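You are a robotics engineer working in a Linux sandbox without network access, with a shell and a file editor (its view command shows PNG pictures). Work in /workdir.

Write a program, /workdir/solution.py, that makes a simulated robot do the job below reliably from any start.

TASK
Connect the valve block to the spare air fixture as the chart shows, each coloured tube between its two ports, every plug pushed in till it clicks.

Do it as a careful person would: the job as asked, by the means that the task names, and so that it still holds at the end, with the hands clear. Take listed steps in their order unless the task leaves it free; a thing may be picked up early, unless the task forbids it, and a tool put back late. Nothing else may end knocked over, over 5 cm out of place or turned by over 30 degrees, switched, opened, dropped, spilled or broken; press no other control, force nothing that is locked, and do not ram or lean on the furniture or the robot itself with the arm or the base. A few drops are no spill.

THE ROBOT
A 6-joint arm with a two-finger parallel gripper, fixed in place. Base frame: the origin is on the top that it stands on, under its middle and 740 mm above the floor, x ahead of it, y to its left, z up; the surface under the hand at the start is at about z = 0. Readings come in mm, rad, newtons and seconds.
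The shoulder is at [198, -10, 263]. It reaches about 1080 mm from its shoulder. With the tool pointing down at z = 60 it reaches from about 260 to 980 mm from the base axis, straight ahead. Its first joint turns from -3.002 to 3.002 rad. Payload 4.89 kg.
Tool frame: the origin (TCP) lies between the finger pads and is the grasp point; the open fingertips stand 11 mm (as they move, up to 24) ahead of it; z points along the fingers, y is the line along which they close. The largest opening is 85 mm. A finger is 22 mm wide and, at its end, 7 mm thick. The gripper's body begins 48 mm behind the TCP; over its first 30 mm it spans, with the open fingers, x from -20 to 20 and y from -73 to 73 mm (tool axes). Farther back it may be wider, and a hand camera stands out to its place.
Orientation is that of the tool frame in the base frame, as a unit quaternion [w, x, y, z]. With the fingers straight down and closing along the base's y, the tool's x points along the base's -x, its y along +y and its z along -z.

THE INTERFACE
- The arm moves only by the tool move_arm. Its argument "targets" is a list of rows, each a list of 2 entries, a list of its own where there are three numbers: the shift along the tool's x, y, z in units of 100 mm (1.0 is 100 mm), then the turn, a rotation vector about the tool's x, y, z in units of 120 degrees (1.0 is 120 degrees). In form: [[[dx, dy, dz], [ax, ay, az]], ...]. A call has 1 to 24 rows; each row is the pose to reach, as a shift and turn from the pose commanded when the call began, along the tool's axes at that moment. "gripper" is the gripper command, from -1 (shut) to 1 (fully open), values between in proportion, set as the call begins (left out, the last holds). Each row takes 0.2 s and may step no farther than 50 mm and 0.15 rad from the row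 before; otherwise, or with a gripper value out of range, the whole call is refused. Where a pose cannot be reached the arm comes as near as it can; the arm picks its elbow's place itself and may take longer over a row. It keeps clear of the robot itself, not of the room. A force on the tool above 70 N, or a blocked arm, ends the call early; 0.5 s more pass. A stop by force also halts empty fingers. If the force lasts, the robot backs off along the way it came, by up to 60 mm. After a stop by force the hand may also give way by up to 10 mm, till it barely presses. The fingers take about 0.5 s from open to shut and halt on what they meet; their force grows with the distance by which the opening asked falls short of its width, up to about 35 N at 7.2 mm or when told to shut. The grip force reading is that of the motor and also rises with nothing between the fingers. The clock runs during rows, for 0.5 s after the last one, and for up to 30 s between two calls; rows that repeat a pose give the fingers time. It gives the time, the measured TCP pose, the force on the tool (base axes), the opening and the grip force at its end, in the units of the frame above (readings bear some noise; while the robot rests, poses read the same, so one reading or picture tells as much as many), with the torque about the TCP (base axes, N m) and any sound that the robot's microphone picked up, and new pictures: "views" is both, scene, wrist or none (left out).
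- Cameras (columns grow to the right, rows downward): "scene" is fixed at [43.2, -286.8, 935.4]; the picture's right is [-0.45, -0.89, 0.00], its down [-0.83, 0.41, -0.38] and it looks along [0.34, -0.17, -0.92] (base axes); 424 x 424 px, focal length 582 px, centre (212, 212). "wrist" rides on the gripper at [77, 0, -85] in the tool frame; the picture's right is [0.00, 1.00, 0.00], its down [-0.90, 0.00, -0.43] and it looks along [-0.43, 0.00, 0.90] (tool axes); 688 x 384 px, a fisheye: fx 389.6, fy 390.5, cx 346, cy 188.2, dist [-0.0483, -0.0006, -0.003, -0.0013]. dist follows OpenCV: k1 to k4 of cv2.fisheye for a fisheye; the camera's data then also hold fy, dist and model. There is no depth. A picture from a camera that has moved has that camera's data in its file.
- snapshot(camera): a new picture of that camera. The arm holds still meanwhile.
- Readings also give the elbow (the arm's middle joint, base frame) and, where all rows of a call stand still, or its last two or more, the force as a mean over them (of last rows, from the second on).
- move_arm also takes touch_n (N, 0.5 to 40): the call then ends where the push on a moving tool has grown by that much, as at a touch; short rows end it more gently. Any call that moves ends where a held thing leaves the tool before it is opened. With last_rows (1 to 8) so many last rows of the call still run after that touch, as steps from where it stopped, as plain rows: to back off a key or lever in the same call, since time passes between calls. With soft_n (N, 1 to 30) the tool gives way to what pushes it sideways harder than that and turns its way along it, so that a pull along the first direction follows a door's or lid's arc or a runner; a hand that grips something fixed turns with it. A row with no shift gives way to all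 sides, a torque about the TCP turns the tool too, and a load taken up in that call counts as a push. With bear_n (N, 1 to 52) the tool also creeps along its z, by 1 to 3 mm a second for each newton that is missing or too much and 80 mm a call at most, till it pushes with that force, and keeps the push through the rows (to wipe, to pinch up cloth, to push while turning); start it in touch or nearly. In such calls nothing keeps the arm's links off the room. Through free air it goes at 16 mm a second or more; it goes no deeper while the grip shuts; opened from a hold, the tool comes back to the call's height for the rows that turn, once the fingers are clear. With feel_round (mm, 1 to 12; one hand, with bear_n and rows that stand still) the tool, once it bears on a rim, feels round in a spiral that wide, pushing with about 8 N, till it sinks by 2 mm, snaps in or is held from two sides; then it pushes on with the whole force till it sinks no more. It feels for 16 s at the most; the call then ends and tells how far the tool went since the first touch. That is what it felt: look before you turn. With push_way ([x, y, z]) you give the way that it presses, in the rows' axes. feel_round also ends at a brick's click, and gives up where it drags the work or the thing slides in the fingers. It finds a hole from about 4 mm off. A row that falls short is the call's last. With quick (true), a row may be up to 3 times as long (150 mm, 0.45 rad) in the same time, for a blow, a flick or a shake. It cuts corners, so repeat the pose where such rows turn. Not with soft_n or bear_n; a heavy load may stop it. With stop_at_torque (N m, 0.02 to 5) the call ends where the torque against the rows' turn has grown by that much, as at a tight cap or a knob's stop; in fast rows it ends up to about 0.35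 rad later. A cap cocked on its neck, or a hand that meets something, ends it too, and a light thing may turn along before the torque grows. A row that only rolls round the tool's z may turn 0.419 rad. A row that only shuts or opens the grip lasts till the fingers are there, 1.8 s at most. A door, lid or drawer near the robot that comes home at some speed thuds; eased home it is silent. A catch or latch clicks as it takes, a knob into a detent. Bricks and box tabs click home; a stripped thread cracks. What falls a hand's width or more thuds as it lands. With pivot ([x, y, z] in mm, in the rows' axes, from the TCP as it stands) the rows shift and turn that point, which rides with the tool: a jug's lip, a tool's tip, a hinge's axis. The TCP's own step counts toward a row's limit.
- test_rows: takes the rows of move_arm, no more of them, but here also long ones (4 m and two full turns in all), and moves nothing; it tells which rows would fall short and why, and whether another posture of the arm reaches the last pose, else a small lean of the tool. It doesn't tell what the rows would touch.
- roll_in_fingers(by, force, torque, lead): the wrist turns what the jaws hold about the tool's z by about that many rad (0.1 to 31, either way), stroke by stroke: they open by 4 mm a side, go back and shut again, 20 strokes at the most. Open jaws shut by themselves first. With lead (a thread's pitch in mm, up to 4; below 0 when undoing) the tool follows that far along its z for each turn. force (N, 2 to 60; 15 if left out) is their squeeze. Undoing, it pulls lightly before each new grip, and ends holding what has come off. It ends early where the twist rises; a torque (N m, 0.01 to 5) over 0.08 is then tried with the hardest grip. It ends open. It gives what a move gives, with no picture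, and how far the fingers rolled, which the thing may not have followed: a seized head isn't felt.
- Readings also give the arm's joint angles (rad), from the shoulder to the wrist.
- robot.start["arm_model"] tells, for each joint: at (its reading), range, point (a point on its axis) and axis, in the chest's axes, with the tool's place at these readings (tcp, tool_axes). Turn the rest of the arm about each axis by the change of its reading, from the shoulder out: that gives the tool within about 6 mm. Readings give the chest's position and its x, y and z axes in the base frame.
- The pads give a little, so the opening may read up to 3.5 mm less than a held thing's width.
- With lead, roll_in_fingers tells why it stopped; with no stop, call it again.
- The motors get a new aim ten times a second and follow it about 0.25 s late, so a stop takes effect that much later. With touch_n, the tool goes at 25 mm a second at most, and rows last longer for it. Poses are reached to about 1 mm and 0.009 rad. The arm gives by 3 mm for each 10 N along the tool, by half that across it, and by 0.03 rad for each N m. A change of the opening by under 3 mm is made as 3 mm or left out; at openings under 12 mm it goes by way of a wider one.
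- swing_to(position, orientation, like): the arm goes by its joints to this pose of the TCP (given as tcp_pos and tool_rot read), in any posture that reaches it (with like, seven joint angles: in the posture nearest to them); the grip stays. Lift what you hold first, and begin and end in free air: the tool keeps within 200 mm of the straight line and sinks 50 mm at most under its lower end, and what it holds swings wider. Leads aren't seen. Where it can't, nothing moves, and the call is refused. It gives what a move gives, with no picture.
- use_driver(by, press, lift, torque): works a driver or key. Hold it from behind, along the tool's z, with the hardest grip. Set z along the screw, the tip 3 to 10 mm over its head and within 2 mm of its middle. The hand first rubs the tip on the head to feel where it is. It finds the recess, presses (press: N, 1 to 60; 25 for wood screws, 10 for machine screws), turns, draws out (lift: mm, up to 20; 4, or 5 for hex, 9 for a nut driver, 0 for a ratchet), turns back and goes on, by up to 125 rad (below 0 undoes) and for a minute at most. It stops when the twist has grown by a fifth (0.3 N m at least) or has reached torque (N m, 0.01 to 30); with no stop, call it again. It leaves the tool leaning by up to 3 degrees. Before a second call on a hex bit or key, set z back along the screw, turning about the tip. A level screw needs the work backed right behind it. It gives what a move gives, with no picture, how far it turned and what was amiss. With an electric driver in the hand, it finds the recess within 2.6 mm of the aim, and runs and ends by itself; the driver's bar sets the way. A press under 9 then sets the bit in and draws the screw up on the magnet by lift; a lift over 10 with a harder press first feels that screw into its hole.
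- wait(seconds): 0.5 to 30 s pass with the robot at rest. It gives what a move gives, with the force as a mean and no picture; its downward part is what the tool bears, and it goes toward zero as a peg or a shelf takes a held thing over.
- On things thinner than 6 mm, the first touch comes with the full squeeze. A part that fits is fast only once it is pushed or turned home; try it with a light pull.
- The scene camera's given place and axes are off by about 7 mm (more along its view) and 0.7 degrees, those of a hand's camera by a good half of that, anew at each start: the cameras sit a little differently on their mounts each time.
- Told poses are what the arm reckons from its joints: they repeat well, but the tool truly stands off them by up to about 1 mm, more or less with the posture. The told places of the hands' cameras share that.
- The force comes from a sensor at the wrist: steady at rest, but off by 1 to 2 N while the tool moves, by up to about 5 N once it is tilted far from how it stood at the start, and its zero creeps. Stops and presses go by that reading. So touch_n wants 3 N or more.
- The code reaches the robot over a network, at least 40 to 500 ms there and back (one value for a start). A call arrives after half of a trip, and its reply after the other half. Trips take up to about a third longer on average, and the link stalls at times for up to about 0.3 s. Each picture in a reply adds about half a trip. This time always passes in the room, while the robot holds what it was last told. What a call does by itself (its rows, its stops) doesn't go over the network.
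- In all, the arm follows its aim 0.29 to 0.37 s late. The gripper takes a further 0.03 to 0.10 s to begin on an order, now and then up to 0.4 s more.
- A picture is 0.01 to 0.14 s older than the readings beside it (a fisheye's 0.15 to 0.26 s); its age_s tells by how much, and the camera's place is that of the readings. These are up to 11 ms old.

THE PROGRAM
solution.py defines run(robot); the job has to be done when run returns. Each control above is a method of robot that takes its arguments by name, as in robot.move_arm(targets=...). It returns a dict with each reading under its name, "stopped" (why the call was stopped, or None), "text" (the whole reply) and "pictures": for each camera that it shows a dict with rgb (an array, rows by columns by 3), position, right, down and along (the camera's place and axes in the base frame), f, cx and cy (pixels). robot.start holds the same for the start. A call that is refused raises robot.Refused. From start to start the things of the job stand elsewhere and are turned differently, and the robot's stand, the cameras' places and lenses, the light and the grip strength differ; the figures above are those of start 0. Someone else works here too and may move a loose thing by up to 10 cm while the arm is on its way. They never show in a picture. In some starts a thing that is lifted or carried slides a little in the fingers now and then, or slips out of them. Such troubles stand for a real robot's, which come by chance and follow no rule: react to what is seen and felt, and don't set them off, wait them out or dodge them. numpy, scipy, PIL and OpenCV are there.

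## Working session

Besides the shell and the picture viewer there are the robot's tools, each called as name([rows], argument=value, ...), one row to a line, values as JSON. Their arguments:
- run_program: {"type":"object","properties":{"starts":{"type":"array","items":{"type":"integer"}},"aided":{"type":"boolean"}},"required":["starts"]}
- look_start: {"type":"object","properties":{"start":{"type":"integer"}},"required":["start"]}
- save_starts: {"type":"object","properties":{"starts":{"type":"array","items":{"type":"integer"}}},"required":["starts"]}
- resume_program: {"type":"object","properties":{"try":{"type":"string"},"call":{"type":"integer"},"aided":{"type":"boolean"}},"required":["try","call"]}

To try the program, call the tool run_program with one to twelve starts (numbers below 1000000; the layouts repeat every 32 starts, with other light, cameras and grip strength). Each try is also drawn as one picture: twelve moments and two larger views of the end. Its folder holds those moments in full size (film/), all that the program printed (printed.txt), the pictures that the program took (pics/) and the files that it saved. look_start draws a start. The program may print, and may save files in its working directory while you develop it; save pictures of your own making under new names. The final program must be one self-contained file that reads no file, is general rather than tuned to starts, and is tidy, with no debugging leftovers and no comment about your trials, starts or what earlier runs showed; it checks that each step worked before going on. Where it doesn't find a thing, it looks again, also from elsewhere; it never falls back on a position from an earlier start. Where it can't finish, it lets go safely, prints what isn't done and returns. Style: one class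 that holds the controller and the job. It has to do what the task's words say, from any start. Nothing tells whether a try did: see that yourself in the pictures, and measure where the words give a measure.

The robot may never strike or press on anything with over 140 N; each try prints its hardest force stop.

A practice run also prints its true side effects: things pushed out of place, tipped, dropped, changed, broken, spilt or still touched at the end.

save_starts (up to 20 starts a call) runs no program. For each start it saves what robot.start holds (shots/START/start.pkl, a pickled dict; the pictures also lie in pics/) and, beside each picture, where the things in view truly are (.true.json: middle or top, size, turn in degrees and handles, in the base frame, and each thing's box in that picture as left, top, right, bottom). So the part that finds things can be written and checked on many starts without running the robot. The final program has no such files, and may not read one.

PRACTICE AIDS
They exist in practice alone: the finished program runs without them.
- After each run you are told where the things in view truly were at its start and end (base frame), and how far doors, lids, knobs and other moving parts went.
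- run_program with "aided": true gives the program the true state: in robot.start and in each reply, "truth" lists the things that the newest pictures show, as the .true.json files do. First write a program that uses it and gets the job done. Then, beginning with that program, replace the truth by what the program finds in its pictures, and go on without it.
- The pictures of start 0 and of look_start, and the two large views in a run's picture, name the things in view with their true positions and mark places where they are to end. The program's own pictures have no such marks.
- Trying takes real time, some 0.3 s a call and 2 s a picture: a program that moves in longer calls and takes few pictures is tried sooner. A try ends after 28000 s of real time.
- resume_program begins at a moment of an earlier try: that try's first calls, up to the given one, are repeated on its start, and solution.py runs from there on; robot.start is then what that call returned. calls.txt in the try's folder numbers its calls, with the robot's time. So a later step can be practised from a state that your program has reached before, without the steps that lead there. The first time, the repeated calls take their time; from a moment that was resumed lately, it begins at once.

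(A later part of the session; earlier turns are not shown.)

View /workdir/tmp/a.png

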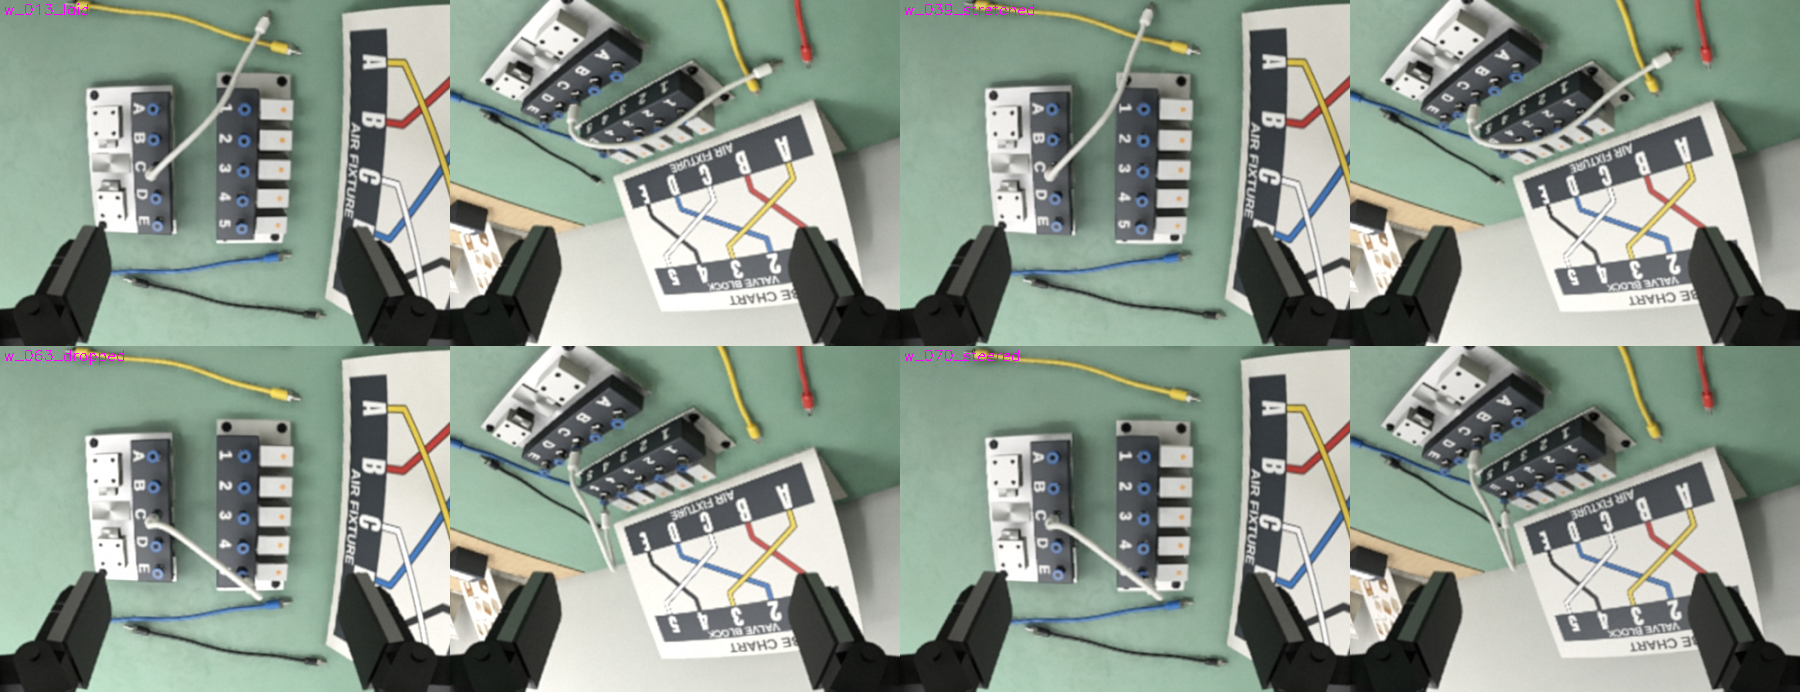

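```bash
cd /workdir; ls; ls tmp; wc -l main.py dev.py; sed -n 1,330p main.py
```

```text
base_exp.py
core.py
dev.py
exp2.py
lib.py
main.py
pics
runs
shots
solution.py
start0
tmp
a.png
col.py
e1.py
e2.py
e3.py
lay.py
m.py
main_v1.py
main_v2.py
mont.py
more0.png
more1.png
more2.png
more3.png
off.py
per.py
pk.py
res.py
rows.py
s.sh
scene0.png
scene1.png
scene2.png
scene3.png
st.pkl
t1.py
t2.py
t3.py
t4.py
t5.py
t6.py
t7.py
wrist0.png
wrist1.png
wrist2.png
wrist3.png
  895 main.py
   94 dev.py
  989 total
"""Connects a valve block to an air fixture with five coloured tubes, as the chart behind them shows.

Lengths are in mm and angles in degrees. A hand pose is (position, (azimuth, lean, roll)): the azimuth
points to the side that carries the camera, and a positive lean tips the hand's body to that side.
A plug is (x, y, z, azimuth, dip): the middle of its sleeve and the way in which its tip points.
"""
from itertools import product
from types import SimpleNamespace

import cv2
import numpy as np
from scipy import ndimage
from scipy.optimize import least_squares, linear_sum_assignment
from scipy.spatial.transform import Rotation

UP = np.array([0.0, 0.0, 1.0])
FLIP = np.diag([1.0, -1.0, -1.0])
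CAMERA_AT = np.array([77.0, 0.0, -85.0])
CAMERA_AIM = np.array([-0.35, 0.0, 0.937])
SAFE_Z = 230.0
# Stretched arm, its sideways offset, the link between the first two wrist joints, wrist to grasp point.
ARM_LENGTH, ARM_OFFSET, WRIST_LINK, HAND_LENGTH = 805.0, 134.0, 100.0, 242.0

FIXTURE, VALVE = 0, 1
PITCH = 36.0
PORT_Z = 54.0
# Block, from and to across its row of ports, half length, height.
BOXES = ((FIXTURE, -101, 18, 100, 11), (FIXTURE, -91, -47, 85, 32), (FIXTURE, -30, 18, 90, 37),
         (VALVE, -33, 61, 115, 10), (VALVE, -33, 18, 94, 41), (VALVE, 18, 60, 82, 41))
PLUG_ROWS = ((FIXTURE, -8, 8, 80, 80), (VALVE, -8, 8, 80, 84))
CHART_FOOT, CHART_RUN, CHART_TOP, CHART_HALF = 134.0, 146.0, 265.0, 215.0

COLOURS = ('red', 'blue', 'yellow', 'black', 'white')
HUES = {'red': (1.0, -0.13), 'blue': (-0.57, 0.43), 'yellow': (0.13, -0.95)}
SLEEVE = 28.0
# Stem, body and tube of a plug: from and to behind the tip, radius.
PLUG_PARTS = ((0.0, 14.0, 2.5), (14.0, 38.7, 6.5), (38.0, 99.0, 3.0))
# Spots on and round a plug that tell it from other things: behind the tip, beside the axis, their worth where they can't be told.
PROBES = {'sleeve': ((22, 26, 30, 34), (-4.3, 4.3), 0.5), 'beside sleeve': ((20, 25, 30, 35), (-9.5, 9.5), 0.2),
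          'tube': ((45, 49, 53, 57, 61), (0.0,), 0.7), 'beside tube': ((44, 49, 54), (-6.5, 6.5), 0.1),
          'nut': ((16.5,), (-3.0, 0.0, 3.0), 0.7), 'beside stem': ((4, 9), (-6.0, 6.0), 0.1), 'ahead': ((-6, -11, -16), (0.0,), 0.15)}


def unit(v):
    return v / np.linalg.norm(v, axis=-1, keepdims=True)


def ramp(x, low, high):
    return np.clip((x - low) / (high - low), 0.0, 1.0)


def pointing(azimuth, dip=0.0):
    a, e = np.radians(azimuth), np.radians(dip)
    return np.stack(np.broadcast_arrays(np.cos(a) * np.cos(e), np.sin(a) * np.cos(e), -np.sin(e)), -1)


def bearing(v):
    return float(np.degrees(np.arctan2(v[1], v[0])))


def nearest_turn(angle, to):
    return to + (angle - to + 180.0) % 360.0 - 180.0


def within_wrist_range(azimuth, place):
    return nearest_turn(azimuth, bearing(place) + 165.0)


def frame(angles):
    return Rotation.from_euler('ZYX', angles, degrees=True).as_matrix() @ FLIP


def angles_of(rot):
    return Rotation.from_matrix(rot @ FLIP).as_euler('ZYX', degrees=True)


def at_height(place, z):
    return np.array([place[0], place[1], z])


def level_grid(centre, half, cell):
    g = np.arange(-int(half / cell), int(half / cell) + 1) * cell
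    return np.stack(np.broadcast_arrays(centre[0] + g[None, :], centre[1] + g[:, None], centre[2]), -1)


def view_of(target, azimuth, lean, distance):
    angles = np.array([within_wrist_range(azimuth, target), lean, 0.0])
    return target - frame(angles) @ (CAMERA_AT + distance * CAMERA_AIM), angles


class TubeFitter:
    def __init__(self, robot):
        self.robot = robot
        self.now = robot.start
        self.shoulder = self.now['chest position'] + np.dot(self.now['arm_model']['point'][0], self.now['chest axes'])
        self.mount = np.zeros(6)
        self.ports = None
        self.ahead = 0.0
        self.chart_side = None
        self.held = None
        self.last_seen = {}

    # ---- moving the arm

    @property
    def pos(self):
        return np.array(self.now['tcp_pos'], float)

    @property
    def rot(self):
        return Rotation.from_quat(np.roll(self.now['tool_rot'], -1)).as_matrix()

    @property
    def angles(self):
        angles, joints = angles_of(self.rot), np.degrees(self.now['joint angles'])
        angles[0] = nearest_turn(angles[0], 180.0 + joints[0] - joints[6])
        return angles

    def too_far(self, pose):
        axis = frame(pose[1])[:, 2]
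        wrist = pose[0] - HAND_LENGTH * axis - self.shoulder
        hinge = pointing(bearing(wrist) + np.degrees(np.arccos(min(ARM_OFFSET / np.hypot(*wrist[:2]), 1.0))))
        return np.linalg.norm(wrist - ARM_OFFSET * hinge - WRIST_LINK * unit(np.cross(axis, hinge))) > ARM_LENGTH

    def drawn_in(self, pose):
        inward = -4.0 * pointing(bearing(pose[0] - self.shoulder))
        nearer = ((pose[0] + k * inward, pose[1]) for k in range(80))
        return next((other for other in nearer if not self.too_far(other)), pose)

    def between(self, stops, step, turn):
        """Poses in short steps through the stops, drawn in towards the shoulder where the arm is too short."""
        poses, (p0, a0) = [], (self.pos, self.angles)
        for p1, a1 in map(self.drawn_in, stops):
            count = int(max(np.linalg.norm(p1 - p0) / step, np.abs(a1 - a0).sum() / turn)) + 1
            poses += [(p0 + (p1 - p0) * t, a0 + (a1 - a0) * t) for t in np.arange(1, count + 1) / count]
            p0, a0 = p1, a1
        return [self.drawn_in(pose) for pose in poses]

    def rows(self, poses):
        here, rot, turn, rows = self.pos, self.rot, np.zeros(3), []
        for place, angles in poses:
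            short = Rotation.from_matrix(rot.T @ frame(angles)).as_rotvec(degrees=True)
            long = short - 360.0 * unit(short + 1e-9)
            turn = short if np.linalg.norm(short - turn) < np.linalg.norm(long - turn) else long
            rows.append([(rot.T @ (place - here) / 100.0).tolist(), (turn / 120.0).tolist()])
        return rows

    def reachable(self, stops):
        paths = (self.between(stops, 4.0 * turn, turn) for turn in (25.0, 45.0, 90.0))
        try:
            return 'fall short' not in self.robot.test_rows(targets=self.rows(next((p for p in paths if len(p) <= 24), [])))['text']
        except self.robot.Refused:
            return False

    def move(self, stops, step=34.0, turn=7.0, rest=0, opening=None, **options):
        """Goes through the stops in straight lines; False where that was cut short."""
        poses = self.between(stops, step, turn)
        poses += poses[-1:] * rest
        if opening is not None:
            options['gripper'] = min(opening / 42.5 - 1.0, 1.0)
        while poses:
            self.now = self.robot.move_arm(targets=self.rows(poses[:24]), **options)
            poses = poses[24:]
            if self.now['stopped'] or 'out of reach' in self.now['text']:
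                return False
        return True

    def grip(self, opening):
        self.move([(self.pos, self.angles)], rest=1, opening=opening)

    def way_up(self):
        if self.pos[2] > SAFE_Z - 15.0:
            return []
        return [(at_height(self.pos, SAFE_Z), self.angles * [1.0, 0.3, 0.0])]

    def let_go(self):
        """Opens a little, draws the fingers off the tube and rises."""
        self.grip(21.0)
        self.move([(self.pos - 35.0 * self.rot[:, 2], self.angles)], step=15.0)
        self.move(self.way_up())

    # ---- the room round the blocks

    def beside(self, block, across, along, z):
        return at_height(self.ports[block, 2] + across * pointing(self.ahead) + along * pointing(self.ahead + 90.0), z)

    def room_for(self, pose, opening):
        """The least distance between the hand in this pose and the table, the blocks or the chart."""
        half = opening / 2.0
        fingers = [(x, side * y, z, 0.0) for x in (-11, 11) for side in (-1, 1)
                   for y, z in ((6.5, 24), (half + 7, 24), (half + 9, 5), (half + 16, -12))]
        knuckles = [(0, side * y, z, 16) for side in (-1, 1) for y, z in ((half + 22, -28), (55, -58))]
        body = [(0, 0, -70, 32), (77, 0, -85, 26), (0, 0, -115, 42), (0, 0, -165, 50), (0, 0, -215, 55), (0, 0, -260, 58)]
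        balls = np.array(fingers + knuckles + body, float)
        points = pose[0] + balls[:, :3] @ frame(pose[1]).T
        local = (points - self.ports[:, 2, None] * [1, 1, 0]) @ np.array([pointing(self.ahead), pointing(self.ahead + 90.0), UP]).T
        gaps = [points[:, 2]]
        for block, near, far, length, top in BOXES + PLUG_ROWS:
            u, v, z = local[block].T
            gaps.append(np.linalg.norm(np.maximum([near - u, u - far, np.abs(v) - length, z - top], 0.0), axis=0) - 1.0)
        u, v, z = local[VALVE].T
        front = ((CHART_FOOT - u) * CHART_TOP + z * CHART_RUN) / np.hypot(CHART_RUN, CHART_TOP)
        aside = -1.0 if self.chart_side is None else np.abs(v - self.chart_side) - CHART_HALF
        gaps.append(np.maximum(np.maximum(front, z - CHART_TOP), aside) - 6.0)
        return float((np.min(gaps, 0) - balls[:, 3]).min())

    # ---- cameras

    def camera(self, picture, mount=None):
        mount = self.mount if mount is None else mount
        axes = np.array([picture['right'], picture['down'], picture['along']], float)
        if picture.get('model') != 'fisheye':
            return np.asarray(picture['position'], float), axes
        turn = Rotation.from_rotvec(mount[3:], degrees=True).as_matrix()
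        return picture['position'] + mount[:3] @ axes, turn.T @ axes

    def project(self, picture, points, mount=None):
        place, axes = self.camera(picture, mount)
        c = (points - place) @ axes.T
        if picture.get('model') == 'fisheye':
            side = np.maximum(np.hypot(c[..., 0], c[..., 1]), 1e-9)
            theta = np.arctan2(side, c[..., 2])
            scale = theta * np.polyval(np.r_[picture['dist'][::-1], 1.0], theta ** 2) / side
        else:
            scale = 1.0 / np.maximum(c[..., 2], 1e-3)
        pixels = np.stack([picture['cx'] + picture['f'] * c[..., 0] * scale,
                           picture['cy'] + picture.get('fy', picture['f']) * c[..., 1] * scale], -1)
        pixels[c[..., 2] < 10.0] = -99.0
        return pixels

    def sample(self, picture, image, points):
        pixels = self.project(picture, points).astype(np.float32).reshape(-1, points.shape[-2], 2)
        return cv2.remap(image, pixels, None, cv2.INTER_LINEAR).reshape(points.shape[:-1] + image.shape[2:])

    def snap(self):
        picture = dict(self.robot.snapshot(camera='wrist')['pictures']['wrist'])
        picture['hand'] = (self.pos, self.rot, self.now['finger_gap'])
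        return picture

    def snap_from(self, pose):
        """A picture from this pose, or None where the hand can't get there."""
        return self.snap() if self.move(self.way_up() + [pose], rest=1, opening=85.0) else None

    def look(self, spot, azimuth, distance):
        """Three pictures of a spot from above, spread across the given azimuth."""
        spreads = ((-170, 0, 170), (-250, -85, 85), (-85, 85, 250), (-250, -125, 0), (0, 125, 250))
        for turn, spread, tilt in product((0.0, 180.0, 25.0, -25.0), spreads, (0.0, 15.0, -15.0, 30.0)):
            rot = Rotation.from_rotvec(tilt * pointing(bearing(spot) - 90.0), degrees=True).as_matrix() @ frame((azimuth + turn, -12.0, 0.0))
            place, angles = spot - rot @ (CAMERA_AT + distance * CAMERA_AIM), angles_of(rot)
            place[2], angles[0] = max(place[2], SAFE_Z), within_wrist_range(angles[0], spot)
            poses = [(place + shift * pointing(azimuth + turn + 90.0), angles) for shift in spread]
            poses = min(poses, poses[::-1], key=lambda row: np.linalg.norm(row[0][0] - self.pos))
            if all(not self.too_far(pose) and self.room_for(pose, 85.0) > 10.0 for pose in poses) and self.reachable(self.way_up() + poses):
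                return [picture for picture in map(self.snap_from, poses) if picture is not None]
        return []

    @staticmethod
    def colours(picture):
        """How much each pixel has each tube's colour, and how much it differs from the mat."""
        tone = np.log(cv2.GaussianBlur(picture['rgb'].astype(np.float32), (0, 0), 0.6) + 8.0)
        hue, light = tone[..., [0, 2]] - tone[..., 1:2], tone.mean(2)
        mat = (hue.sum(2) < -0.25) & (np.abs(hue[..., 0] - hue[..., 1]) < 0.35) & (light > 3.8)
        mat |= mat.sum() < 500
        hue = hue - np.median(hue[mat], axis=0)
        off = np.linalg.norm(hue, axis=2)
        bare = (mat & (off < 0.07)).astype(np.float32)
        light = light - ((cv2.GaussianBlur(light * bare, (0, 0), 14) + 0.02 * np.median(light[mat]))
                         / (cv2.GaussianBlur(bare, (0, 0), 14) + 0.02))
        tint = hue - np.float32([0.19, 0.15])
        strength = np.linalg.norm(tint, axis=2)
        own = {'black': ramp(strength, 0.4, 0.28) * ramp(light, -0.25, -0.7),
               'white': ramp(strength, 0.2, 0.1) * ramp(light, -0.35, 0.0)}
        for colour, ideal in HUES.items():
            along = tint @ unit(np.float32(ideal))
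            own[colour] = ramp(along / np.linalg.norm(ideal), 0.2, 0.65) * ramp(along / (strength + 1e-3), 0.7, 0.88)
        return own, np.maximum(ramp(off, 0.08, 0.17), ramp(light, -0.45, -0.8))

    def fixed_things(self, picture):
        """Which pixels show the blocks or the chart."""
        place, axes = self.camera(picture)
        height, width = picture['rgb'].shape[:2]
        rows, cols = np.mgrid[0.5:height:2, 0.5:width:2]
        flat = np.dstack([(cols - picture['cx']) / picture['f'], (rows - picture['cy']) / picture['fy']]) + 1e-9
        theta = np.linspace(0.0, 1.5, 100)
        angle = np.interp(np.linalg.norm(flat, axis=2, keepdims=True), theta * np.polyval(np.r_[picture['dist'][::-1], 1.0], theta ** 2), theta)
        rays = np.dstack([unit(flat) * np.sin(angle), np.cos(angle)]) @ axes
        level = np.array([pointing(self.ahead), pointing(self.ahead + 90.0), UP])
        slope = unit(CHART_RUN * level[0] + CHART_TOP * UP)
        solids = [(self.beside(block, 0.0, 0.0, 0.0), level, (near, -length, 0.0), (far, length, top)) for block, near, far, length, top in BOXES]
        solids.append((self.beside(VALVE, CHART_FOOT, self.chart_side, 0.0), np.array([slope, level[1], np.cross(slope, level[1])]),
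                       (0.0, -CHART_HALF, -3.0), (np.hypot(CHART_RUN, CHART_TOP), CHART_HALF, 3.0)))
        hit = np.zeros(rows.shape, bool)
        for origin, sides, low, high in solids:
            ends = (np.array([low, high]) + [[-1.5], [1.5]] - sides @ (place - origin))[..., None, None] / np.tensordot(sides, rays, (1, 2))
            hit |= ends.min(0).max(0).clip(0.0) < ends.max(0).min(0)
        return hit.repeat(2, 0).repeat(2, 1)[:height, :width]

    def maps(self, picture):
        """For each colour an image of four layers: has that colour, can be told by it, is a loose thing, has the mat behind it."""
        if 'maps' not in picture:
            own, thing = self.colours(picture)
            pos, rot, gap = picture['hand']
            reach = 24.0 - 13.0 * (gap / 85.0) ** 2.3
            (left, top), (right, _) = self.project(picture, pos + np.array([[11, -gap / 2, reach], [11, gap / 2, reach]]) @ rot.T)
            rows, cols = np.indices(thing.shape)
            past_fingers = (rows < top - 6) | ((cols > left + 6) & (cols < right - 6))
            free = past_fingers & ~self.fixed_things(picture)
            told = {colour: past_fingers if colour in HUES else free for colour in COLOURS}
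            picture['maps'] = {colour: np.dstack([own[colour] * told[colour], told[colour], thing * free, free]).astype(np.float32)
                               for colour in COLOURS}
        return picture['maps']

    def gather(self, picture, colour, points):
        return self.sample(picture, self.maps(picture)[colour], points)

    # ---- finding the ports and reading the chart

    def find_rows(self, picture):
        """Two parallel rows of five blue collars, roughly, or None."""
        place, axes = self.camera(picture)
        if axes[2, 2] > -0.1:
            return None
        cell = 1.5
        grid = level_grid(place + axes[2] * (PORT_Z - place[2]) / axes[2, 2], 450.0, cell)
        tone = np.log(picture['rgb'].astype(np.float32) + 12.0)
        blue = tone[..., 2] - 0.5 * (tone[..., 0] + tone[..., 1])
        top = self.sample(picture, blue - np.median(blue) - 0.1, grid).clip(0.0, 0.5)
        radius = np.linalg.norm(level_grid(np.zeros(3), 16.0, cell), axis=-1)
        ring, halo = (radius > 3.5) & (radius < 7.5), (radius > 11.0) & (radius < 16.0)
        kernel = (ring / ring.sum() - 2.5 * halo / halo.sum()).astype(np.float32)
```

```bash
cd /workdir; sed -n 330,900p main.py | head -c 29000
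```

```text
        kernel = (ring / ring.sum() - 2.5 * halo / halo.sum()).astype(np.float32)
        score = cv2.GaussianBlur(cv2.filter2D(top, -1, kernel), (0, 0), 1.0)
        peaks = (score == ndimage.maximum_filter(score, 9)) & (score > 0.03)
        spots, weights = grid[peaks], np.minimum(score[peaks], 0.2)
        lines = []
        for i, j in zip(*np.triu_indices(len(spots), 1)):
            if abs(np.linalg.norm(spots[i] - spots[j]) - 4 * PITCH) < 14.0:
                line = np.linspace(spots[i], spots[j], 5)
                misses = np.linalg.norm(line[:, None] - spots[None], axis=2)
                hits = misses.min(1) < 4.0
                if hits.sum() >= 4:
                    lines.append((weights[misses.argmin(1)][hits].sum(), line))
        best, pair = 0.0, None
        for i, j in zip(*np.triu_indices(len(lines), 1)):
            (wa, a), (wb, b) = lines[i], lines[j]
            along, offset = unit(a[4] - a[0]), b[2] - a[2]
            parallel = along @ unit(b[4] - b[0])
            if abs(parallel) > 0.9 and abs(along @ offset) < 60.0 and 60.0 < np.linalg.norm(offset) < 200.0 and wa + wb > best:
                best, pair = wa + wb, np.array([a, b if parallel > 0 else b[::-1]])
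        return pair

    def bore_pixel(self, picture, port, search):
        """Where the picture shows the middle of the bore next to this place, or None."""
        cell = 0.4
        rgb = self.sample(picture, picture['rgb'].astype(np.float32), level_grid(port, search + 6.4, cell))
        radius = np.linalg.norm(level_grid(np.zeros(3), 6.4, cell), axis=-1)
        collar = np.clip(radius - 2.8, 0.0, 1.0).astype(np.float32)
        mask = (radius < 6.2).astype(np.float32)
        score = np.nan_to_num(cv2.matchTemplate(rgb[..., 2], collar, cv2.TM_CCOEFF_NORMED, mask=mask), posinf=0, neginf=0)
        blue = cv2.matchTemplate(rgb[..., 2] - rgb[..., 0], collar * mask / (collar * mask).sum(), cv2.TM_CCORR)
        row, col = np.unravel_index(np.argmax(score * (blue > 0.5 * blue.max())), score.shape)
        if score[row, col] < 0.8 or blue[row, col] < 10.0 or min(row, col) < 1 or max(row, col) > len(score) - 2:
            return None
        shift = [0.5 * (a - c) / min(a - 2 * b + c, -1e-9)
                 for a, b, c in (score[row, col - 1:col + 2], score[row - 1:row + 2, col])]
        offset = (np.array([col, row]) + shift - (len(score) - 1) / 2) * cell
        return self.project(picture, port + np.r_[offset, 0.0])

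    def calibrate(self, pictures, rows):
        """Fits the ten ports together with the camera's seat on the hand; None where the fit is poor."""
        ports, mount = rows.reshape(-1, 3), self.mount
        for search in (16.0, 3.0):
            seen = []
            for picture in pictures:
                pixels = [self.bore_pixel(picture, port, search) for port in ports]
                found = [i for i, pixel in enumerate(pixels) if pixel is not None]
                if found:
                    seen.append((picture, found, np.array([pixels[i] for i in found])))

            def misfit(x):
                where = x[6:].reshape(-1, 3)
                parts = [(self.project(picture, where[found], x[:6]) - pixels).ravel() for picture, found, pixels in seen]
                even = np.diff(where.reshape(2, 5, 3), 2, axis=1).ravel()
                return np.concatenate(parts + [2.0 * even, x[:3] / 12.0, x[3:6] / 1.2])

            fit = least_squares(misfit, np.r_[self.mount, ports.ravel()], loss='soft_l1', f_scale=0.5)
            self.mount, ports = fit.x[:6], fit.x[6:].reshape(-1, 3)
        count = sum(len(found) for _, found, _ in seen)
        if count < 30 or np.median(np.abs(fit.fun[:2 * count])) > 0.5:
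            self.mount = mount
            return None
        return ports.reshape(2, 5, 3)

    def survey(self):
        """Finds the ports. The valve block has the higher row; ports count from the left as seen from the fixture."""
        self.move([(at_height(self.pos, max(self.pos[2], 330.0)), self.angles)], opening=85.0)
        rows = self.find_rows(self.robot.start['pictures']['scene'])
        below = at_height(self.pos, PORT_Z)
        spots = [] if rows is None else [rows.mean((0, 1))] * 2
        spots += [below + [x, y, 0.0] for x in (170.0, 0.0, 340.0) for y in (0.0, 170.0, -170.0)]
        for spot in spots:
            first = self.snap_from(view_of(spot, 180.0, -22.0, 370.0))
            rows = None if first is None else self.find_rows(first)
            if rows is None:
                continue
            views = ((235, 5, 215), (180, 25, 230), (135, -30, 230), (90, 0, 260), (20, -15, 250))
            pictures = [first] + [self.snap_from(view_of(rows.mean((0, 1)), *view)) for view in views]
            ports = self.calibrate([picture for picture in pictures if picture is not None], rows)
            if ports is not None:
                ports = ports[np.argsort(ports[..., 2].mean(1))]
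                along = (ports[:, 0] - ports[:, 4]).sum(0)
                self.ports = ports if np.cross(ports[VALVE, 2] - ports[FIXTURE, 2], along)[2] > 0 else ports[:, ::-1]
                self.ahead = bearing((self.ports[:, 0] - self.ports[:, 4]).sum(0)) - 90.0
                return True
        return False

    def chart_in(self, picture):
        """Reads which colour leaves each place on the chart's two dark bands: {colour: (fixture port, valve port)} or None."""
        slope, left = unit(CHART_RUN * pointing(self.ahead) + CHART_TOP * UP), pointing(self.ahead + 90.0)
        ups, sides = np.mgrid[-60.0:360.0, 420.0:-420.0:-1.0]
        points = self.beside(VALVE, CHART_FOOT, 0.0, 0.0) + ups[..., None] * slope + sides[..., None] * left
        flat = {colour: self.sample(picture, image.astype(np.float32), points) for colour, image in self.colours(picture)[0].items()}
        dark = cv2.morphologyEx((flat['black'] > 0.4).astype(np.uint8), cv2.MORPH_CLOSE, np.ones((1, 25), np.uint8))
        dark = cv2.morphologyEx(dark, cv2.MORPH_OPEN, np.ones((9, 101), np.uint8))
        labels, count = ndimage.label(dark)
        bands = [np.argwhere(labels == label) for label in range(1, count + 1)]
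        bands = sorted((band for band in bands if 280 < np.ptp(band[:, 1]) < 480 and np.ptp(band[:, 0]) < 110), key=lambda band: band[:, 0].mean())
        if len(bands) != 2:
            return None
        slots = []
        for band, inward in zip(bands, (1, -1)):
            shares = np.zeros((5, 5))
            for slot in range(5):
                col = int(band[:, 1].min() + (0.1 + 0.2 * slot) * np.ptp(band[:, 1]))
                row = inward * (inward * band[np.abs(band[:, 1] - col) < 25, 0]).max() + inward * 10
                shares[:4, slot] = [flat[colour][row - 3:row + 4, col - 12:col + 13].mean() for colour in COLOURS[:4]]
            order = linear_sum_assignment(-shares)[1]
            if shares[range(4), order[:4]].min() < 0.25:
                return None
            slots.append(order)
        self.chart_side = float(sides[0, (bands[0][:, 1].min() + bands[0][:, 1].max()) // 2])
        return {colour: (int(f), int(v)) for colour, f, v in zip(COLOURS, *slots)}

    def read_chart(self):
        for along, (lean, distance) in product((-40.0, 80.0, -160.0), ((22.0, 420.0), (10.0, 380.0))):
            target = self.beside(VALVE, CHART_FOOT + 0.6 * CHART_RUN, along, 0.6 * CHART_TOP)
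            picture = self.snap_from(view_of(target, self.ahead + 180.0, lean, distance))
            chart = None if picture is None else self.chart_in(picture)
            if chart:
                return chart
        return None

    # ---- finding plugs

    def facing(self, picture, plug, back, side):
        """Points on the plane through the plug's axis that faces the camera."""
        way = pointing(plug[..., 3], plug[..., 4])
        across = unit(np.cross(way, plug[..., :3] - self.camera(picture)[0]))
        return plug[..., None, :3] + way[..., None, :] * (SLEEVE - back[:, None]) + across[..., None, :] * side[:, None]

    def likeness(self, pictures, colour, plug):
        """From 0 to 1, how well the pictures show a plug of this colour there; takes many plugs at once."""
        spots = [(name, s, w) for name, (backs, sides, _) in PROBES.items() for s in backs for w in sides]
        names, back, side = (np.array(column) for column in zip(*spots))
        total, count = 0.0, 0.0
        for picture in pictures:
            got, part = self.gather(picture, colour, self.facing(picture, plug, back, side)), {}
            for name, (_, _, unknown) in PROBES.items():
                shown, told = np.moveaxis(got[..., names == name, :].mean(-2), -1, 0)[2 * (name == 'nut'):][:2]
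                doubt = 0.5 * (1.0 - told)
                part[name] = (shown + doubt * unknown) / (told + doubt)
            score = ((part['sleeve'] - part['beside sleeve']).clip(0) * (part['tube'] - part['beside tube']).clip(0) ** 0.5
                     * (1 - part['beside stem']) * (1 - 0.7 * part['ahead']) * (0.5 + 0.5 * part['nut']))
            weight = ramp(got[..., names == 'sleeve', 1].mean(-1), 0.4, 0.8)
            total, count = total + score * weight, count + weight
        return total / np.maximum(count, 1.7)

    def fit_plug(self, pictures, colour, plug, lying=False):
        """Moves a plug till its outline matches the pictures."""
        back, side = (g.ravel() for g in np.meshgrid(np.arange(5.0, 56.0), np.arange(-10.0, 10.1)))
        for blur in (1.0, 0.5):
            views = []
            for picture in pictures:
                points, place = self.facing(picture, plug, back, side), self.camera(picture)[0]
                own, told, thing, free = self.gather(picture, colour, points).T
                views.append((place, unit(points - place), np.where(back > 23, own, thing), np.where(back > 23, told > 0.99, 0.5 * (free > 0.99))))

            def misfit(x):
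                way, parts = pointing(*x[3:]), []
                for place, rays, shown, weight in views:
                    origin, cos = place - x[:3] - SLEEVE * way, -rays @ way
                    nearest = origin + rays * ((-(origin @ way) * cos - rays @ origin) / (1.0001 - cos ** 2))[:, None]
                    s, sin = -nearest @ way, np.sqrt(1.0001 - cos ** 2)
                    w = np.sqrt(np.maximum((nearest ** 2).sum(1) - s ** 2, 0.0))
                    outside = np.min([np.maximum(w - r, (np.abs(s - (a + b) / 2) - (b - a) / 2) * sin
                                                 - np.sqrt(np.maximum(r * r - w * w, 0.0)) * np.abs(cos))
                                      for a, b, r in PLUG_PARTS], 0)
                    parts.append(weight * (0.5 - 0.5 * np.tanh(0.5 * outside / blur) - shown))
                return np.concatenate(parts + [[50.0 * lying * (x[2] - 6.2), 20.0 * lying * x[4]], 0.02 * (x - plug)])

            plug = least_squares(misfit, plug, x_scale=[1, 1, 1, 3, 3], max_nfev=15).x
        if not lying and (plug[2] < 5.0 or (plug[2] < 7.5 and abs(plug[4]) < 6.0)):
            return self.fit_plug(pictures, colour, plug, lying=True)
        floating = plug[2] - SLEEVE * np.sin(np.radians(plug[4])) - 2.5 * np.cos(np.radians(plug[4]))
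        if plug[4] > 12.0 and -6.0 < floating < 2.5:
            plug[2] -= floating
        return plug

    def find_plugs(self, pictures, colour, centre, half, top):
        """The plugs of this colour in a square round the centre, up to a height; the clearest first."""
        if len(pictures) < 2:
            return []
        cell = 2.0
        radius = np.linalg.norm(level_grid(np.zeros(3), 16.0, cell), axis=-1)
        rim, halo = (radius > 2.5) & (radius < 6.0), (radius > 11.0) & (radius < 16.5)
        kernel = (rim / rim.sum() - halo / halo.sum()).astype(np.float32)
        grids = np.array([level_grid(at_height(centre, z), half, cell) for z in np.arange(6.5, top, 6.0)])
        layers = (sum(self.gather(picture, colour, grid) for picture in pictures) for grid in grids)
        blobs = np.array([cv2.filter2D((got[..., 0] / np.maximum(got[..., 1], 2.0)) ** 2, -1, kernel) for got in layers])
        peaks = (blobs == ndimage.maximum_filter(blobs, (3, 5, 5))) & (blobs > 0.15)
        turns = np.array(list(product(np.arange(0.0, 360.0, 10.0), np.arange(-15.0, min(top, 80.0), 15.0))))
        guesses = []
        for spot in grids[peaks][np.argsort(-blobs[peaks])[:60]]:
            plugs = np.vstack([np.c_[spot + slide * pointing(*turns.T), turns] for slide in (-4.0, 0.0, 4.0)])
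            scores = self.likeness(pictures, colour, plugs)
            guesses.append((scores.max(), plugs[scores.argmax()]))
        tried, found = [], []
        for score, guess in sorted(guesses, key=lambda guess: -guess[0])[:8]:
            if score > 0.12 and all(np.linalg.norm(guess[:3] - other[:3]) > 12.0 for other in tried):
                plug = self.fit_plug(pictures, colour, guess, lying=top < 15.0)
                tried += [guess, plug]
                found.append((self.likeness(pictures, colour, plug), plug))
        plugs = []
        for score, plug in sorted(found, key=lambda fit: -fit[0]):
            if score > 0.35 and abs(plug[4]) < 80.0 and all(np.linalg.norm(plug[:3] - other[:3]) > 12.0 for other in plugs):
                plugs.append(plug)
        return plugs

    def measure(self, colour, plug):
        """Looks at a plug from both its sides: (plug, pictures), or None where it isn't there any more."""
        pictures = self.look(plug[:3], plug[3], 315.0)
        plugs = self.find_plugs(pictures, colour, plug[:3], 40.0, plug[2] + 25.0)
        return (plugs[0], pictures) if plugs else None

    # ---- taking hold

    def clutter(self, pictures, pose, opening):
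        """How much of the room that the fingers need shows as taken in every picture."""
        cells = np.array(list(product((-11, -4, 4, 11), np.linspace(9.5, opening / 2 + 7.5, 4), (23, 16, 9, 2))))
        points = pose[0] + np.vstack([cells, cells * [1, -1, 1]]) @ frame(pose[1]).T
        points[:, 2] = np.maximum(points[:, 2], 3.0)
        layers = np.array([self.gather(picture, 'red', points) for picture in pictures])
        return float((layers[..., 2] + 1.0 - layers[..., 1]).min(0).sum())

    def approach(self, pose):
        """The way down to a grasp, ending where the plug is about to pass between the fingers."""
        place, angles = pose
        across = frame(angles)[:, 1]
        hover = place + 25.0 * unit(UP - across[2] * across)
        return self.way_up() + [(at_height(hover, max(SAFE_Z, place[2] + 90.0)), angles * [1.0, 0.5, 0.5]),
                                (hover + 45.0 * UP, angles), (hover, angles)]

    def plan_grasp(self, plug, pictures, slants, tied=False):
        """The freest grasp in reach, or None. The slant lies between fingers and plug; below 0 the camera is on the tube's side."""
        options, skews = [], (0.0, 12.0, -12.0, 22.0) if tied else (0.0,)
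        for (rank, slant), spin, skew, opening, depth in product(enumerate(slants), (0, 15, -15, 30, -30), skews, (24.0, 19.0), (10.0, 7.5, 5.3)):
            sin, cos = np.sin(np.radians(slant)), np.cos(np.radians(slant))
            inward = min(11.0, depth / max(abs(cos), 1e-6) / 2.0)
            sleeve = np.array([(inward - 11.0) * np.sign(sin * cos), 0.0, 24.0 - (depth - inward * abs(cos)) / abs(sin)])
            azimuth = nearest_turn(plug[3], self.ahead) + skew
            way, unspun = pointing(azimuth, plug[4]), self.attitude(slant, azimuth, plug[4])
            rot = Rotation.from_rotvec(spin * way, degrees=True).as_matrix() @ frame(unspun)
            place, angles = plug[:3] - rot @ sleeve, angles_of(rot)
            angles[0] = within_wrist_range(angles[0], place)
            if (tied and abs(angles[0] - unspun[0]) > 180.0) or (skew and opening < 24.0):
                continue
            if all(not self.too_far(pose) and self.room_for(pose, opening) > 0.5 for pose in self.approach((place, angles))[-2:] + [(place, angles)]):
                clutter = self.clutter(pictures, (place, angles), opening)
                cost = clutter + 0.8 * rank + abs(spin) / 20.0 + abs(skew) / 10.0 + (10.0 - depth) / 4.0 + (24.0 - opening) / 8.0
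                options.append(SimpleNamespace(cost=cost, clutter=clutter, plug=plug, slant=slant, kind=(slant, spin, skew), opening=opening,
                                               depth=depth, pose=(place, angles), tip=plug[:3] + SLEEVE * way))
        beyond_reach = set()
        for grasp in sorted(options, key=lambda grasp: grasp.cost):
            if grasp.kind not in beyond_reach and self.reachable(self.approach(grasp.pose) + [grasp.pose]):
                return grasp
            beyond_reach.add(grasp.kind)
        return None

    def holding(self):
        return 10.0 < self.now['finger_gap'] < 16.0

    def still_there(self, colour, plug):
        picture = self.snap()
        back, side = (g.ravel() for g in np.meshgrid(*PROBES['sleeve'][:2]))
        own, told = self.gather(picture, colour, self.facing(picture, plug, back, side)).sum(0)[:2]
        return own >= 0.25 * told

    def take(self, colour, grasp):
        """Checks that the plug is still there, comes down on it and shuts; the hand is up again where that fails."""
        way = self.approach(grasp.pose)
        if self.move(way, rest=1, opening=grasp.opening) and self.still_there(colour, grasp.plug):
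            self.move([grasp.pose], step=4.0, rest=1, touch_n=10.0)
            if np.linalg.norm(self.pos - grasp.pose[0]) < grasp.depth - 3.0:
                self.grip(0.0)
                if self.holding():
                    self.held = SimpleNamespace(slant=grasp.slant, tip=self.rot.T @ (grasp.tip - self.pos) * [1, 0, 1])
                    return True
                self.grip(grasp.opening)
            self.move(way[-1:], step=10.0)
        self.move(self.way_up())
        return False

    @staticmethod
    def attitude(slant, azimuth, dip):
        lean = dip + abs(slant) - 90.0
        return np.array([azimuth, lean, 0.0] if slant > 0 else [azimuth + 180.0, -lean, 0.0])

    @property
    def tip(self):
        return self.pos + self.rot @ self.held.tip

    @property
    def heading(self):
        return self.angles[0] - 180.0 * (self.held.slant < 0)

    def carrying(self, tip, azimuth, dip):
        """The hand pose that puts the held plug's tip there, pointing that way."""
        angles = self.attitude(self.held.slant, azimuth, dip)
        return tip - frame(angles) @ self.held.tip, angles

    def carry(self, stops, step=20.0):
        return self.holding() and self.move(stops, step=step) and self.holding()

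    def put_down(self):
        """Lowers the held plug till it is just over whatever lies below, and lets go."""
        if self.holding() and self.tip[2] > 25.0:
            self.move([self.carrying(at_height(self.tip, 14.0), self.heading, 0.0)], step=5.0, touch_n=5.0)
        self.let_go()

    def raise_tube(self):
        """Peels a loose tube off the table till it hangs from the held plug."""
        tip, azimuth, upright = self.tip, self.heading, 90.0 - abs(self.held.slant)
        back = -pointing(azimuth)
        routes = [[self.carrying(tip + 40.0 * UP, azimuth, 0.0), self.carrying(tip + 120.0 * UP + 0.3 * run * back, azimuth, 0.3 * upright),
                   self.carrying(at_height(tip + run * back, 360.0), azimuth, 0.8 * upright)] for run in (120.0, 40.0, -40.0)]
        return self.carry(next(filter(self.reachable, routes), routes[0]), step=25.0)

    # ---- plugging in

    def facing_port(self, port, azimuths, way_in):
        """The first of the hand's azimuths at which it can come in, push and draw back."""
        for azimuth in azimuths:
            place, angles = self.carrying(port - 15.0 * UP, azimuth, 90.0)
            back = place - 35.0 * frame(angles)[:, 2]
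            if self.reachable(way_in(azimuth) + [(place, angles + [0.0, 5.0, 0.0]), (back, angles + [0.0, 5.0, 0.0])]):
                return azimuth
        return None

    def press(self, force, rows=3, **options):
        """Pushes the held plug straight down; tells whether it clicked."""
        self.now = self.robot.move_arm(targets=[[[0, 0, 0], [0, 0, 0]]] * rows, push_way=(self.rot.T @ -UP).tolist(), bear_n=force, **options)
        return 'snap' in str(self.now.get('heard'))

    def holds_fast(self, unloaded):
        """Tries the plug with a light pull, given what the force sensor reads with the plug free."""
        start = self.pos[2]
        while self.holding() and unloaded - self.now['force'][2] < 4.0 and self.pos[2] < start + 10.0:
            if not self.move([(self.pos + 2.5 * UP, self.angles)], rest=3):
                break
        return self.holding() and unloaded - self.now['force'][2] >= 4.0

    def push_in(self, port, azimuth):
        """Feels the held plug into the port and pushes till it clicks."""
        aim, spiral = port, 4.0
        for _ in range(4):
            if not self.holding() or not self.move([self.carrying(aim + 10.0 * UP, azimuth, 90.0)], step=6.0, rest=2):
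                break
            unloaded = self.now['force'][2]
            self.move([self.carrying(aim + 1.5 * UP, azimuth, 90.0)], step=3.0, rest=1, touch_n=5.0)
            clicked = self.press(20.0, feel_round=spiral)
            went = np.array(self.now.get('the tool went since the first touch', np.zeros(3)), float)
            slid = np.linalg.norm(went[:2])
            if not clicked and went[2] < -3.0 and slid < 4.0:
                clicked = any(self.holding() and self.press(force, rows=8) for force in (26.0, 34.0))
            if clicked and self.holds_fast(unloaded):
                return True
            if went[2] < -3.0 and slid > 3.5:
                # The tip has dropped off the collar's rim, so the bore lies a collar's radius back.
                aim = aim + went * [1, 1, 0] * (1.0 - 8.3 / slid)
            elif not -11.5 < went[2] < -3.0:
                spiral = 7.0
            self.move([(self.pos + max(port[2] + 10.0 - self.tip[2], 5.0) * UP, self.angles)], step=3.0)
        return not self.holding() and self.push_standing(port, azimuth)

    def round_plug(self, port, azimuth):
        """The way to put the open fingers round the sleeve of a plug that stands in this port."""
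        angles = np.array([azimuth, 38.0, 0.0])
        place = port + 19.0 * UP - frame(angles) @ [-5.0, 0.0, 15.0]
        outside = place - 45.0 * frame(angles)[:, 2]
        return self.way_up() + [(at_height(outside, SAFE_Z), angles), (outside, angles), (place, angles)]

    def push_standing(self, port, azimuth):
        """Takes hold again of a plug that was left standing in the port, if there is one, and pushes it home."""
        self.let_go()
        way = self.round_plug(port, azimuth)
        if not (self.move(way[:-1]) and self.move(way[-1:], step=4.0, rest=2, touch_n=10.0)):
            return False
        unloaded = self.now['force'][2]
        self.grip(0.0)
        if self.holding():
            self.press(26.0, rows=10)
        seated = self.holds_fast(unloaded)
        self.grip(21.0)
        return seated

    def side_of(self, index):
        """The azimuth in which the loose end of a tube in this fixture port is to lie."""
        return self.ahead + (52.0, 56.0, 66.0, -52.0, -42.0)[index]

    def lay_loose(self, colour, lane):
        """Lays the hanging tube straight along a line on the table, the held plug last."""
        azimuth = self.ahead + np.copysign(180.0, self.held.slant)
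        start, end = self.beside(FIXTURE, 130.0, lane, 330.0), self.beside(FIXTURE, -150.0, lane, 12.0)
        stops = [(start, 0.8 * (90.0 - abs(self.held.slant))), (at_height(0.5 * (start + end), 150.0), 0.0), (end + 15.0 * UP, 0.0), (end, 0.0)]
        self.carry([self.carrying(tip, azimuth, dip) for tip, dip in stops])
        self.last_seen[colour] = self.beside(FIXTURE, 0.0, lane, 0.0)
        self.put_down()

    def lay_tied(self, anchor, azimuth):
        """Sets the held end of a half-connected tube down on the table beside the blocks."""
        if self.holding():
            out = pointing(azimuth)
            self.carry(self.swing(anchor, azimuth) + [self.carrying(at_height(anchor + radius * out, z), azimuth, dip)
                                                      for radius, z, dip in ((205.0, 170.0, 20.0), (215.0, 70.0, 35.0), (215.0, 14.0, 35.0))])
        self.put_down()

    def swing(self, anchor, azimuth):
        """The way up and round the tube's plugged end, over the tubes that are connected."""
        start = nearest_turn(bearing(self.tip - anchor), self.ahead)
        stops = [(0.0, 205.0, 170.0, 20.0)] + [(part, 175.0, 250.0, 0.0) for part in np.linspace(0.0, 1.0, 5)]
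        return [(self.pos + 60.0 * UP, self.angles)] + [
            self.carrying(at_height(anchor + radius * pointing(start + part * (azimuth - start)), z), self.heading + part * (azimuth - self.heading), dip)
            for part, radius, z, dip in stops]

    def steer_tube(self, index):
        """Runs the open fingers up a tube from its fixture port and turns it towards the free table at the side."""
        port, side = self.ports[FIXTURE, index], self.side_of(index)
        way = self.round_plug(port, self.ahead + 180.0)
        if self.move(way[:-1], opening=22.0) and self.move(way[-1:], step=4.0, touch_n=10.0):
            stops = [(self.ahead, -8.0, 45.0, 35.0), (self.ahead, 15.0, 65.0, 25.0), (self.ahead, 35.0, 72.0, 15.0)]
            stops += [(turn, 38.0, 68.0, 10.0) for turn in np.linspace(self.ahead, side + 0.25 * (side - self.ahead), 4)]
            self.move([(port + radius * pointing(turn) + z * UP, np.array([turn + 180.0, lean, 0.0])) for turn, radius, z, lean in stops],
                      step=8.0, turn=5.0, rest=2)
        self.let_go()

    def find_loose(self, colour, index, top):
        """Looks for a loose tube on both sides of the blocks: (its plugs, pictures)."""
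        side = 1.0 if index <= 2 else -1.0
        spots = [self.beside(FIXTURE, 30.0, along * side, 0.0) for along in (210.0, -210.0, 0.0, 380.0, -400.0)]
        for spot in ([self.last_seen[colour]] if colour in self.last_seen else []) + spots:
            pictures = self.look(spot, self.ahead + 90.0, 480.0)
            plugs = self.find_plugs(pictures, colour, spot, 330.0, top)[:2]
            if plugs:
                self.last_seen[colour] = at_height(np.mean([plug[:3] - 150.0 * pointing(plug[3]) for plug in plugs], 0), 0.0)
                return plugs, pictures
        return [], []

    def move_aside(self, colour, plugs, pictures):
        """Takes a loose tube in any way that fits and lays it where there is most room."""
        slants = (60.0, 75.0, 90.0, 110.0, 130.0, -60.0, -90.0, -120.0)
        grasps = [grasp for grasp in (self.plan_grasp(plug, pictures, slants) for plug in plugs) if grasp]
        if not grasps:
            return
        lanes = np.arange(-170.0, -340.0, -20.0)
        views = self.look(self.beside(FIXTURE, 0.0, -250.0, 0.0), self.ahead + 90.0, 480.0)

        def taken(lane):
            points = np.array([self.beside(FIXTURE, u, lane + v, 4.0) for u in np.r_[-160:-90:5, -90:200:20] for v in range(-30, 31, 4)])
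            return sum(self.gather(view, colour, points)[:, 2].sum() for view in views)

        lane = min(lanes, key=taken)
        found = self.measure(colour, min(grasps, key=lambda grasp: grasp.cost).plug)
        grasp = found and self.plan_grasp(*found, slants)
        if grasp and self.take(colour, grasp):
            if self.raise_tube():
                self.lay_loose(colour, lane)
            else:
                self.put_down()

    def plug_first_end(self, colour, index, attempt):
        """Picks up a loose tube, plugs it into the fixture and leaves its other end lying to the side."""
        port, out = self.ports[FIXTURE, index], pointing(self.side_of(index))
        plugs, pictures = self.find_loose(colour, index, 45.0 if attempt else 14.0)
        grasps = [grasp for grasp in (self.plan_grasp(plug, pictures, (45.0, 52.0)) for plug in plugs) if grasp]
        grasp = None
        for rough in sorted(grasps, key=lambda rough: rough.cost):
            found = self.measure(colour, rough.plug)
            if not found:
                return False
            grasp = self.plan_grasp(*found, (45.0, 52.0))
            if grasp and grasp.clutter < 4.0:
                break
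            grasp = None
        if grasp is None:
            self.move_aside(colour, plugs, pictures)
            return False
        if not self.take(colour, grasp):
            return False

        def way_in(azimuth):
            return [self.carrying(tip, azimuth, dip) for tip, dip in (
                (at_height(port + 150.0 * out, 360.0), 70.0), (port + 150.0 * out + 90.0 * UP, 90.0),
                (port + 110.0 * out + 40.0 * UP, 90.0), (port + 25.0 * UP, 90.0))]

        if self.raise_tube():
            # The hanging tube turns the plug a little in the fingers.
            self.held.tip += 1.5 * pointing
```

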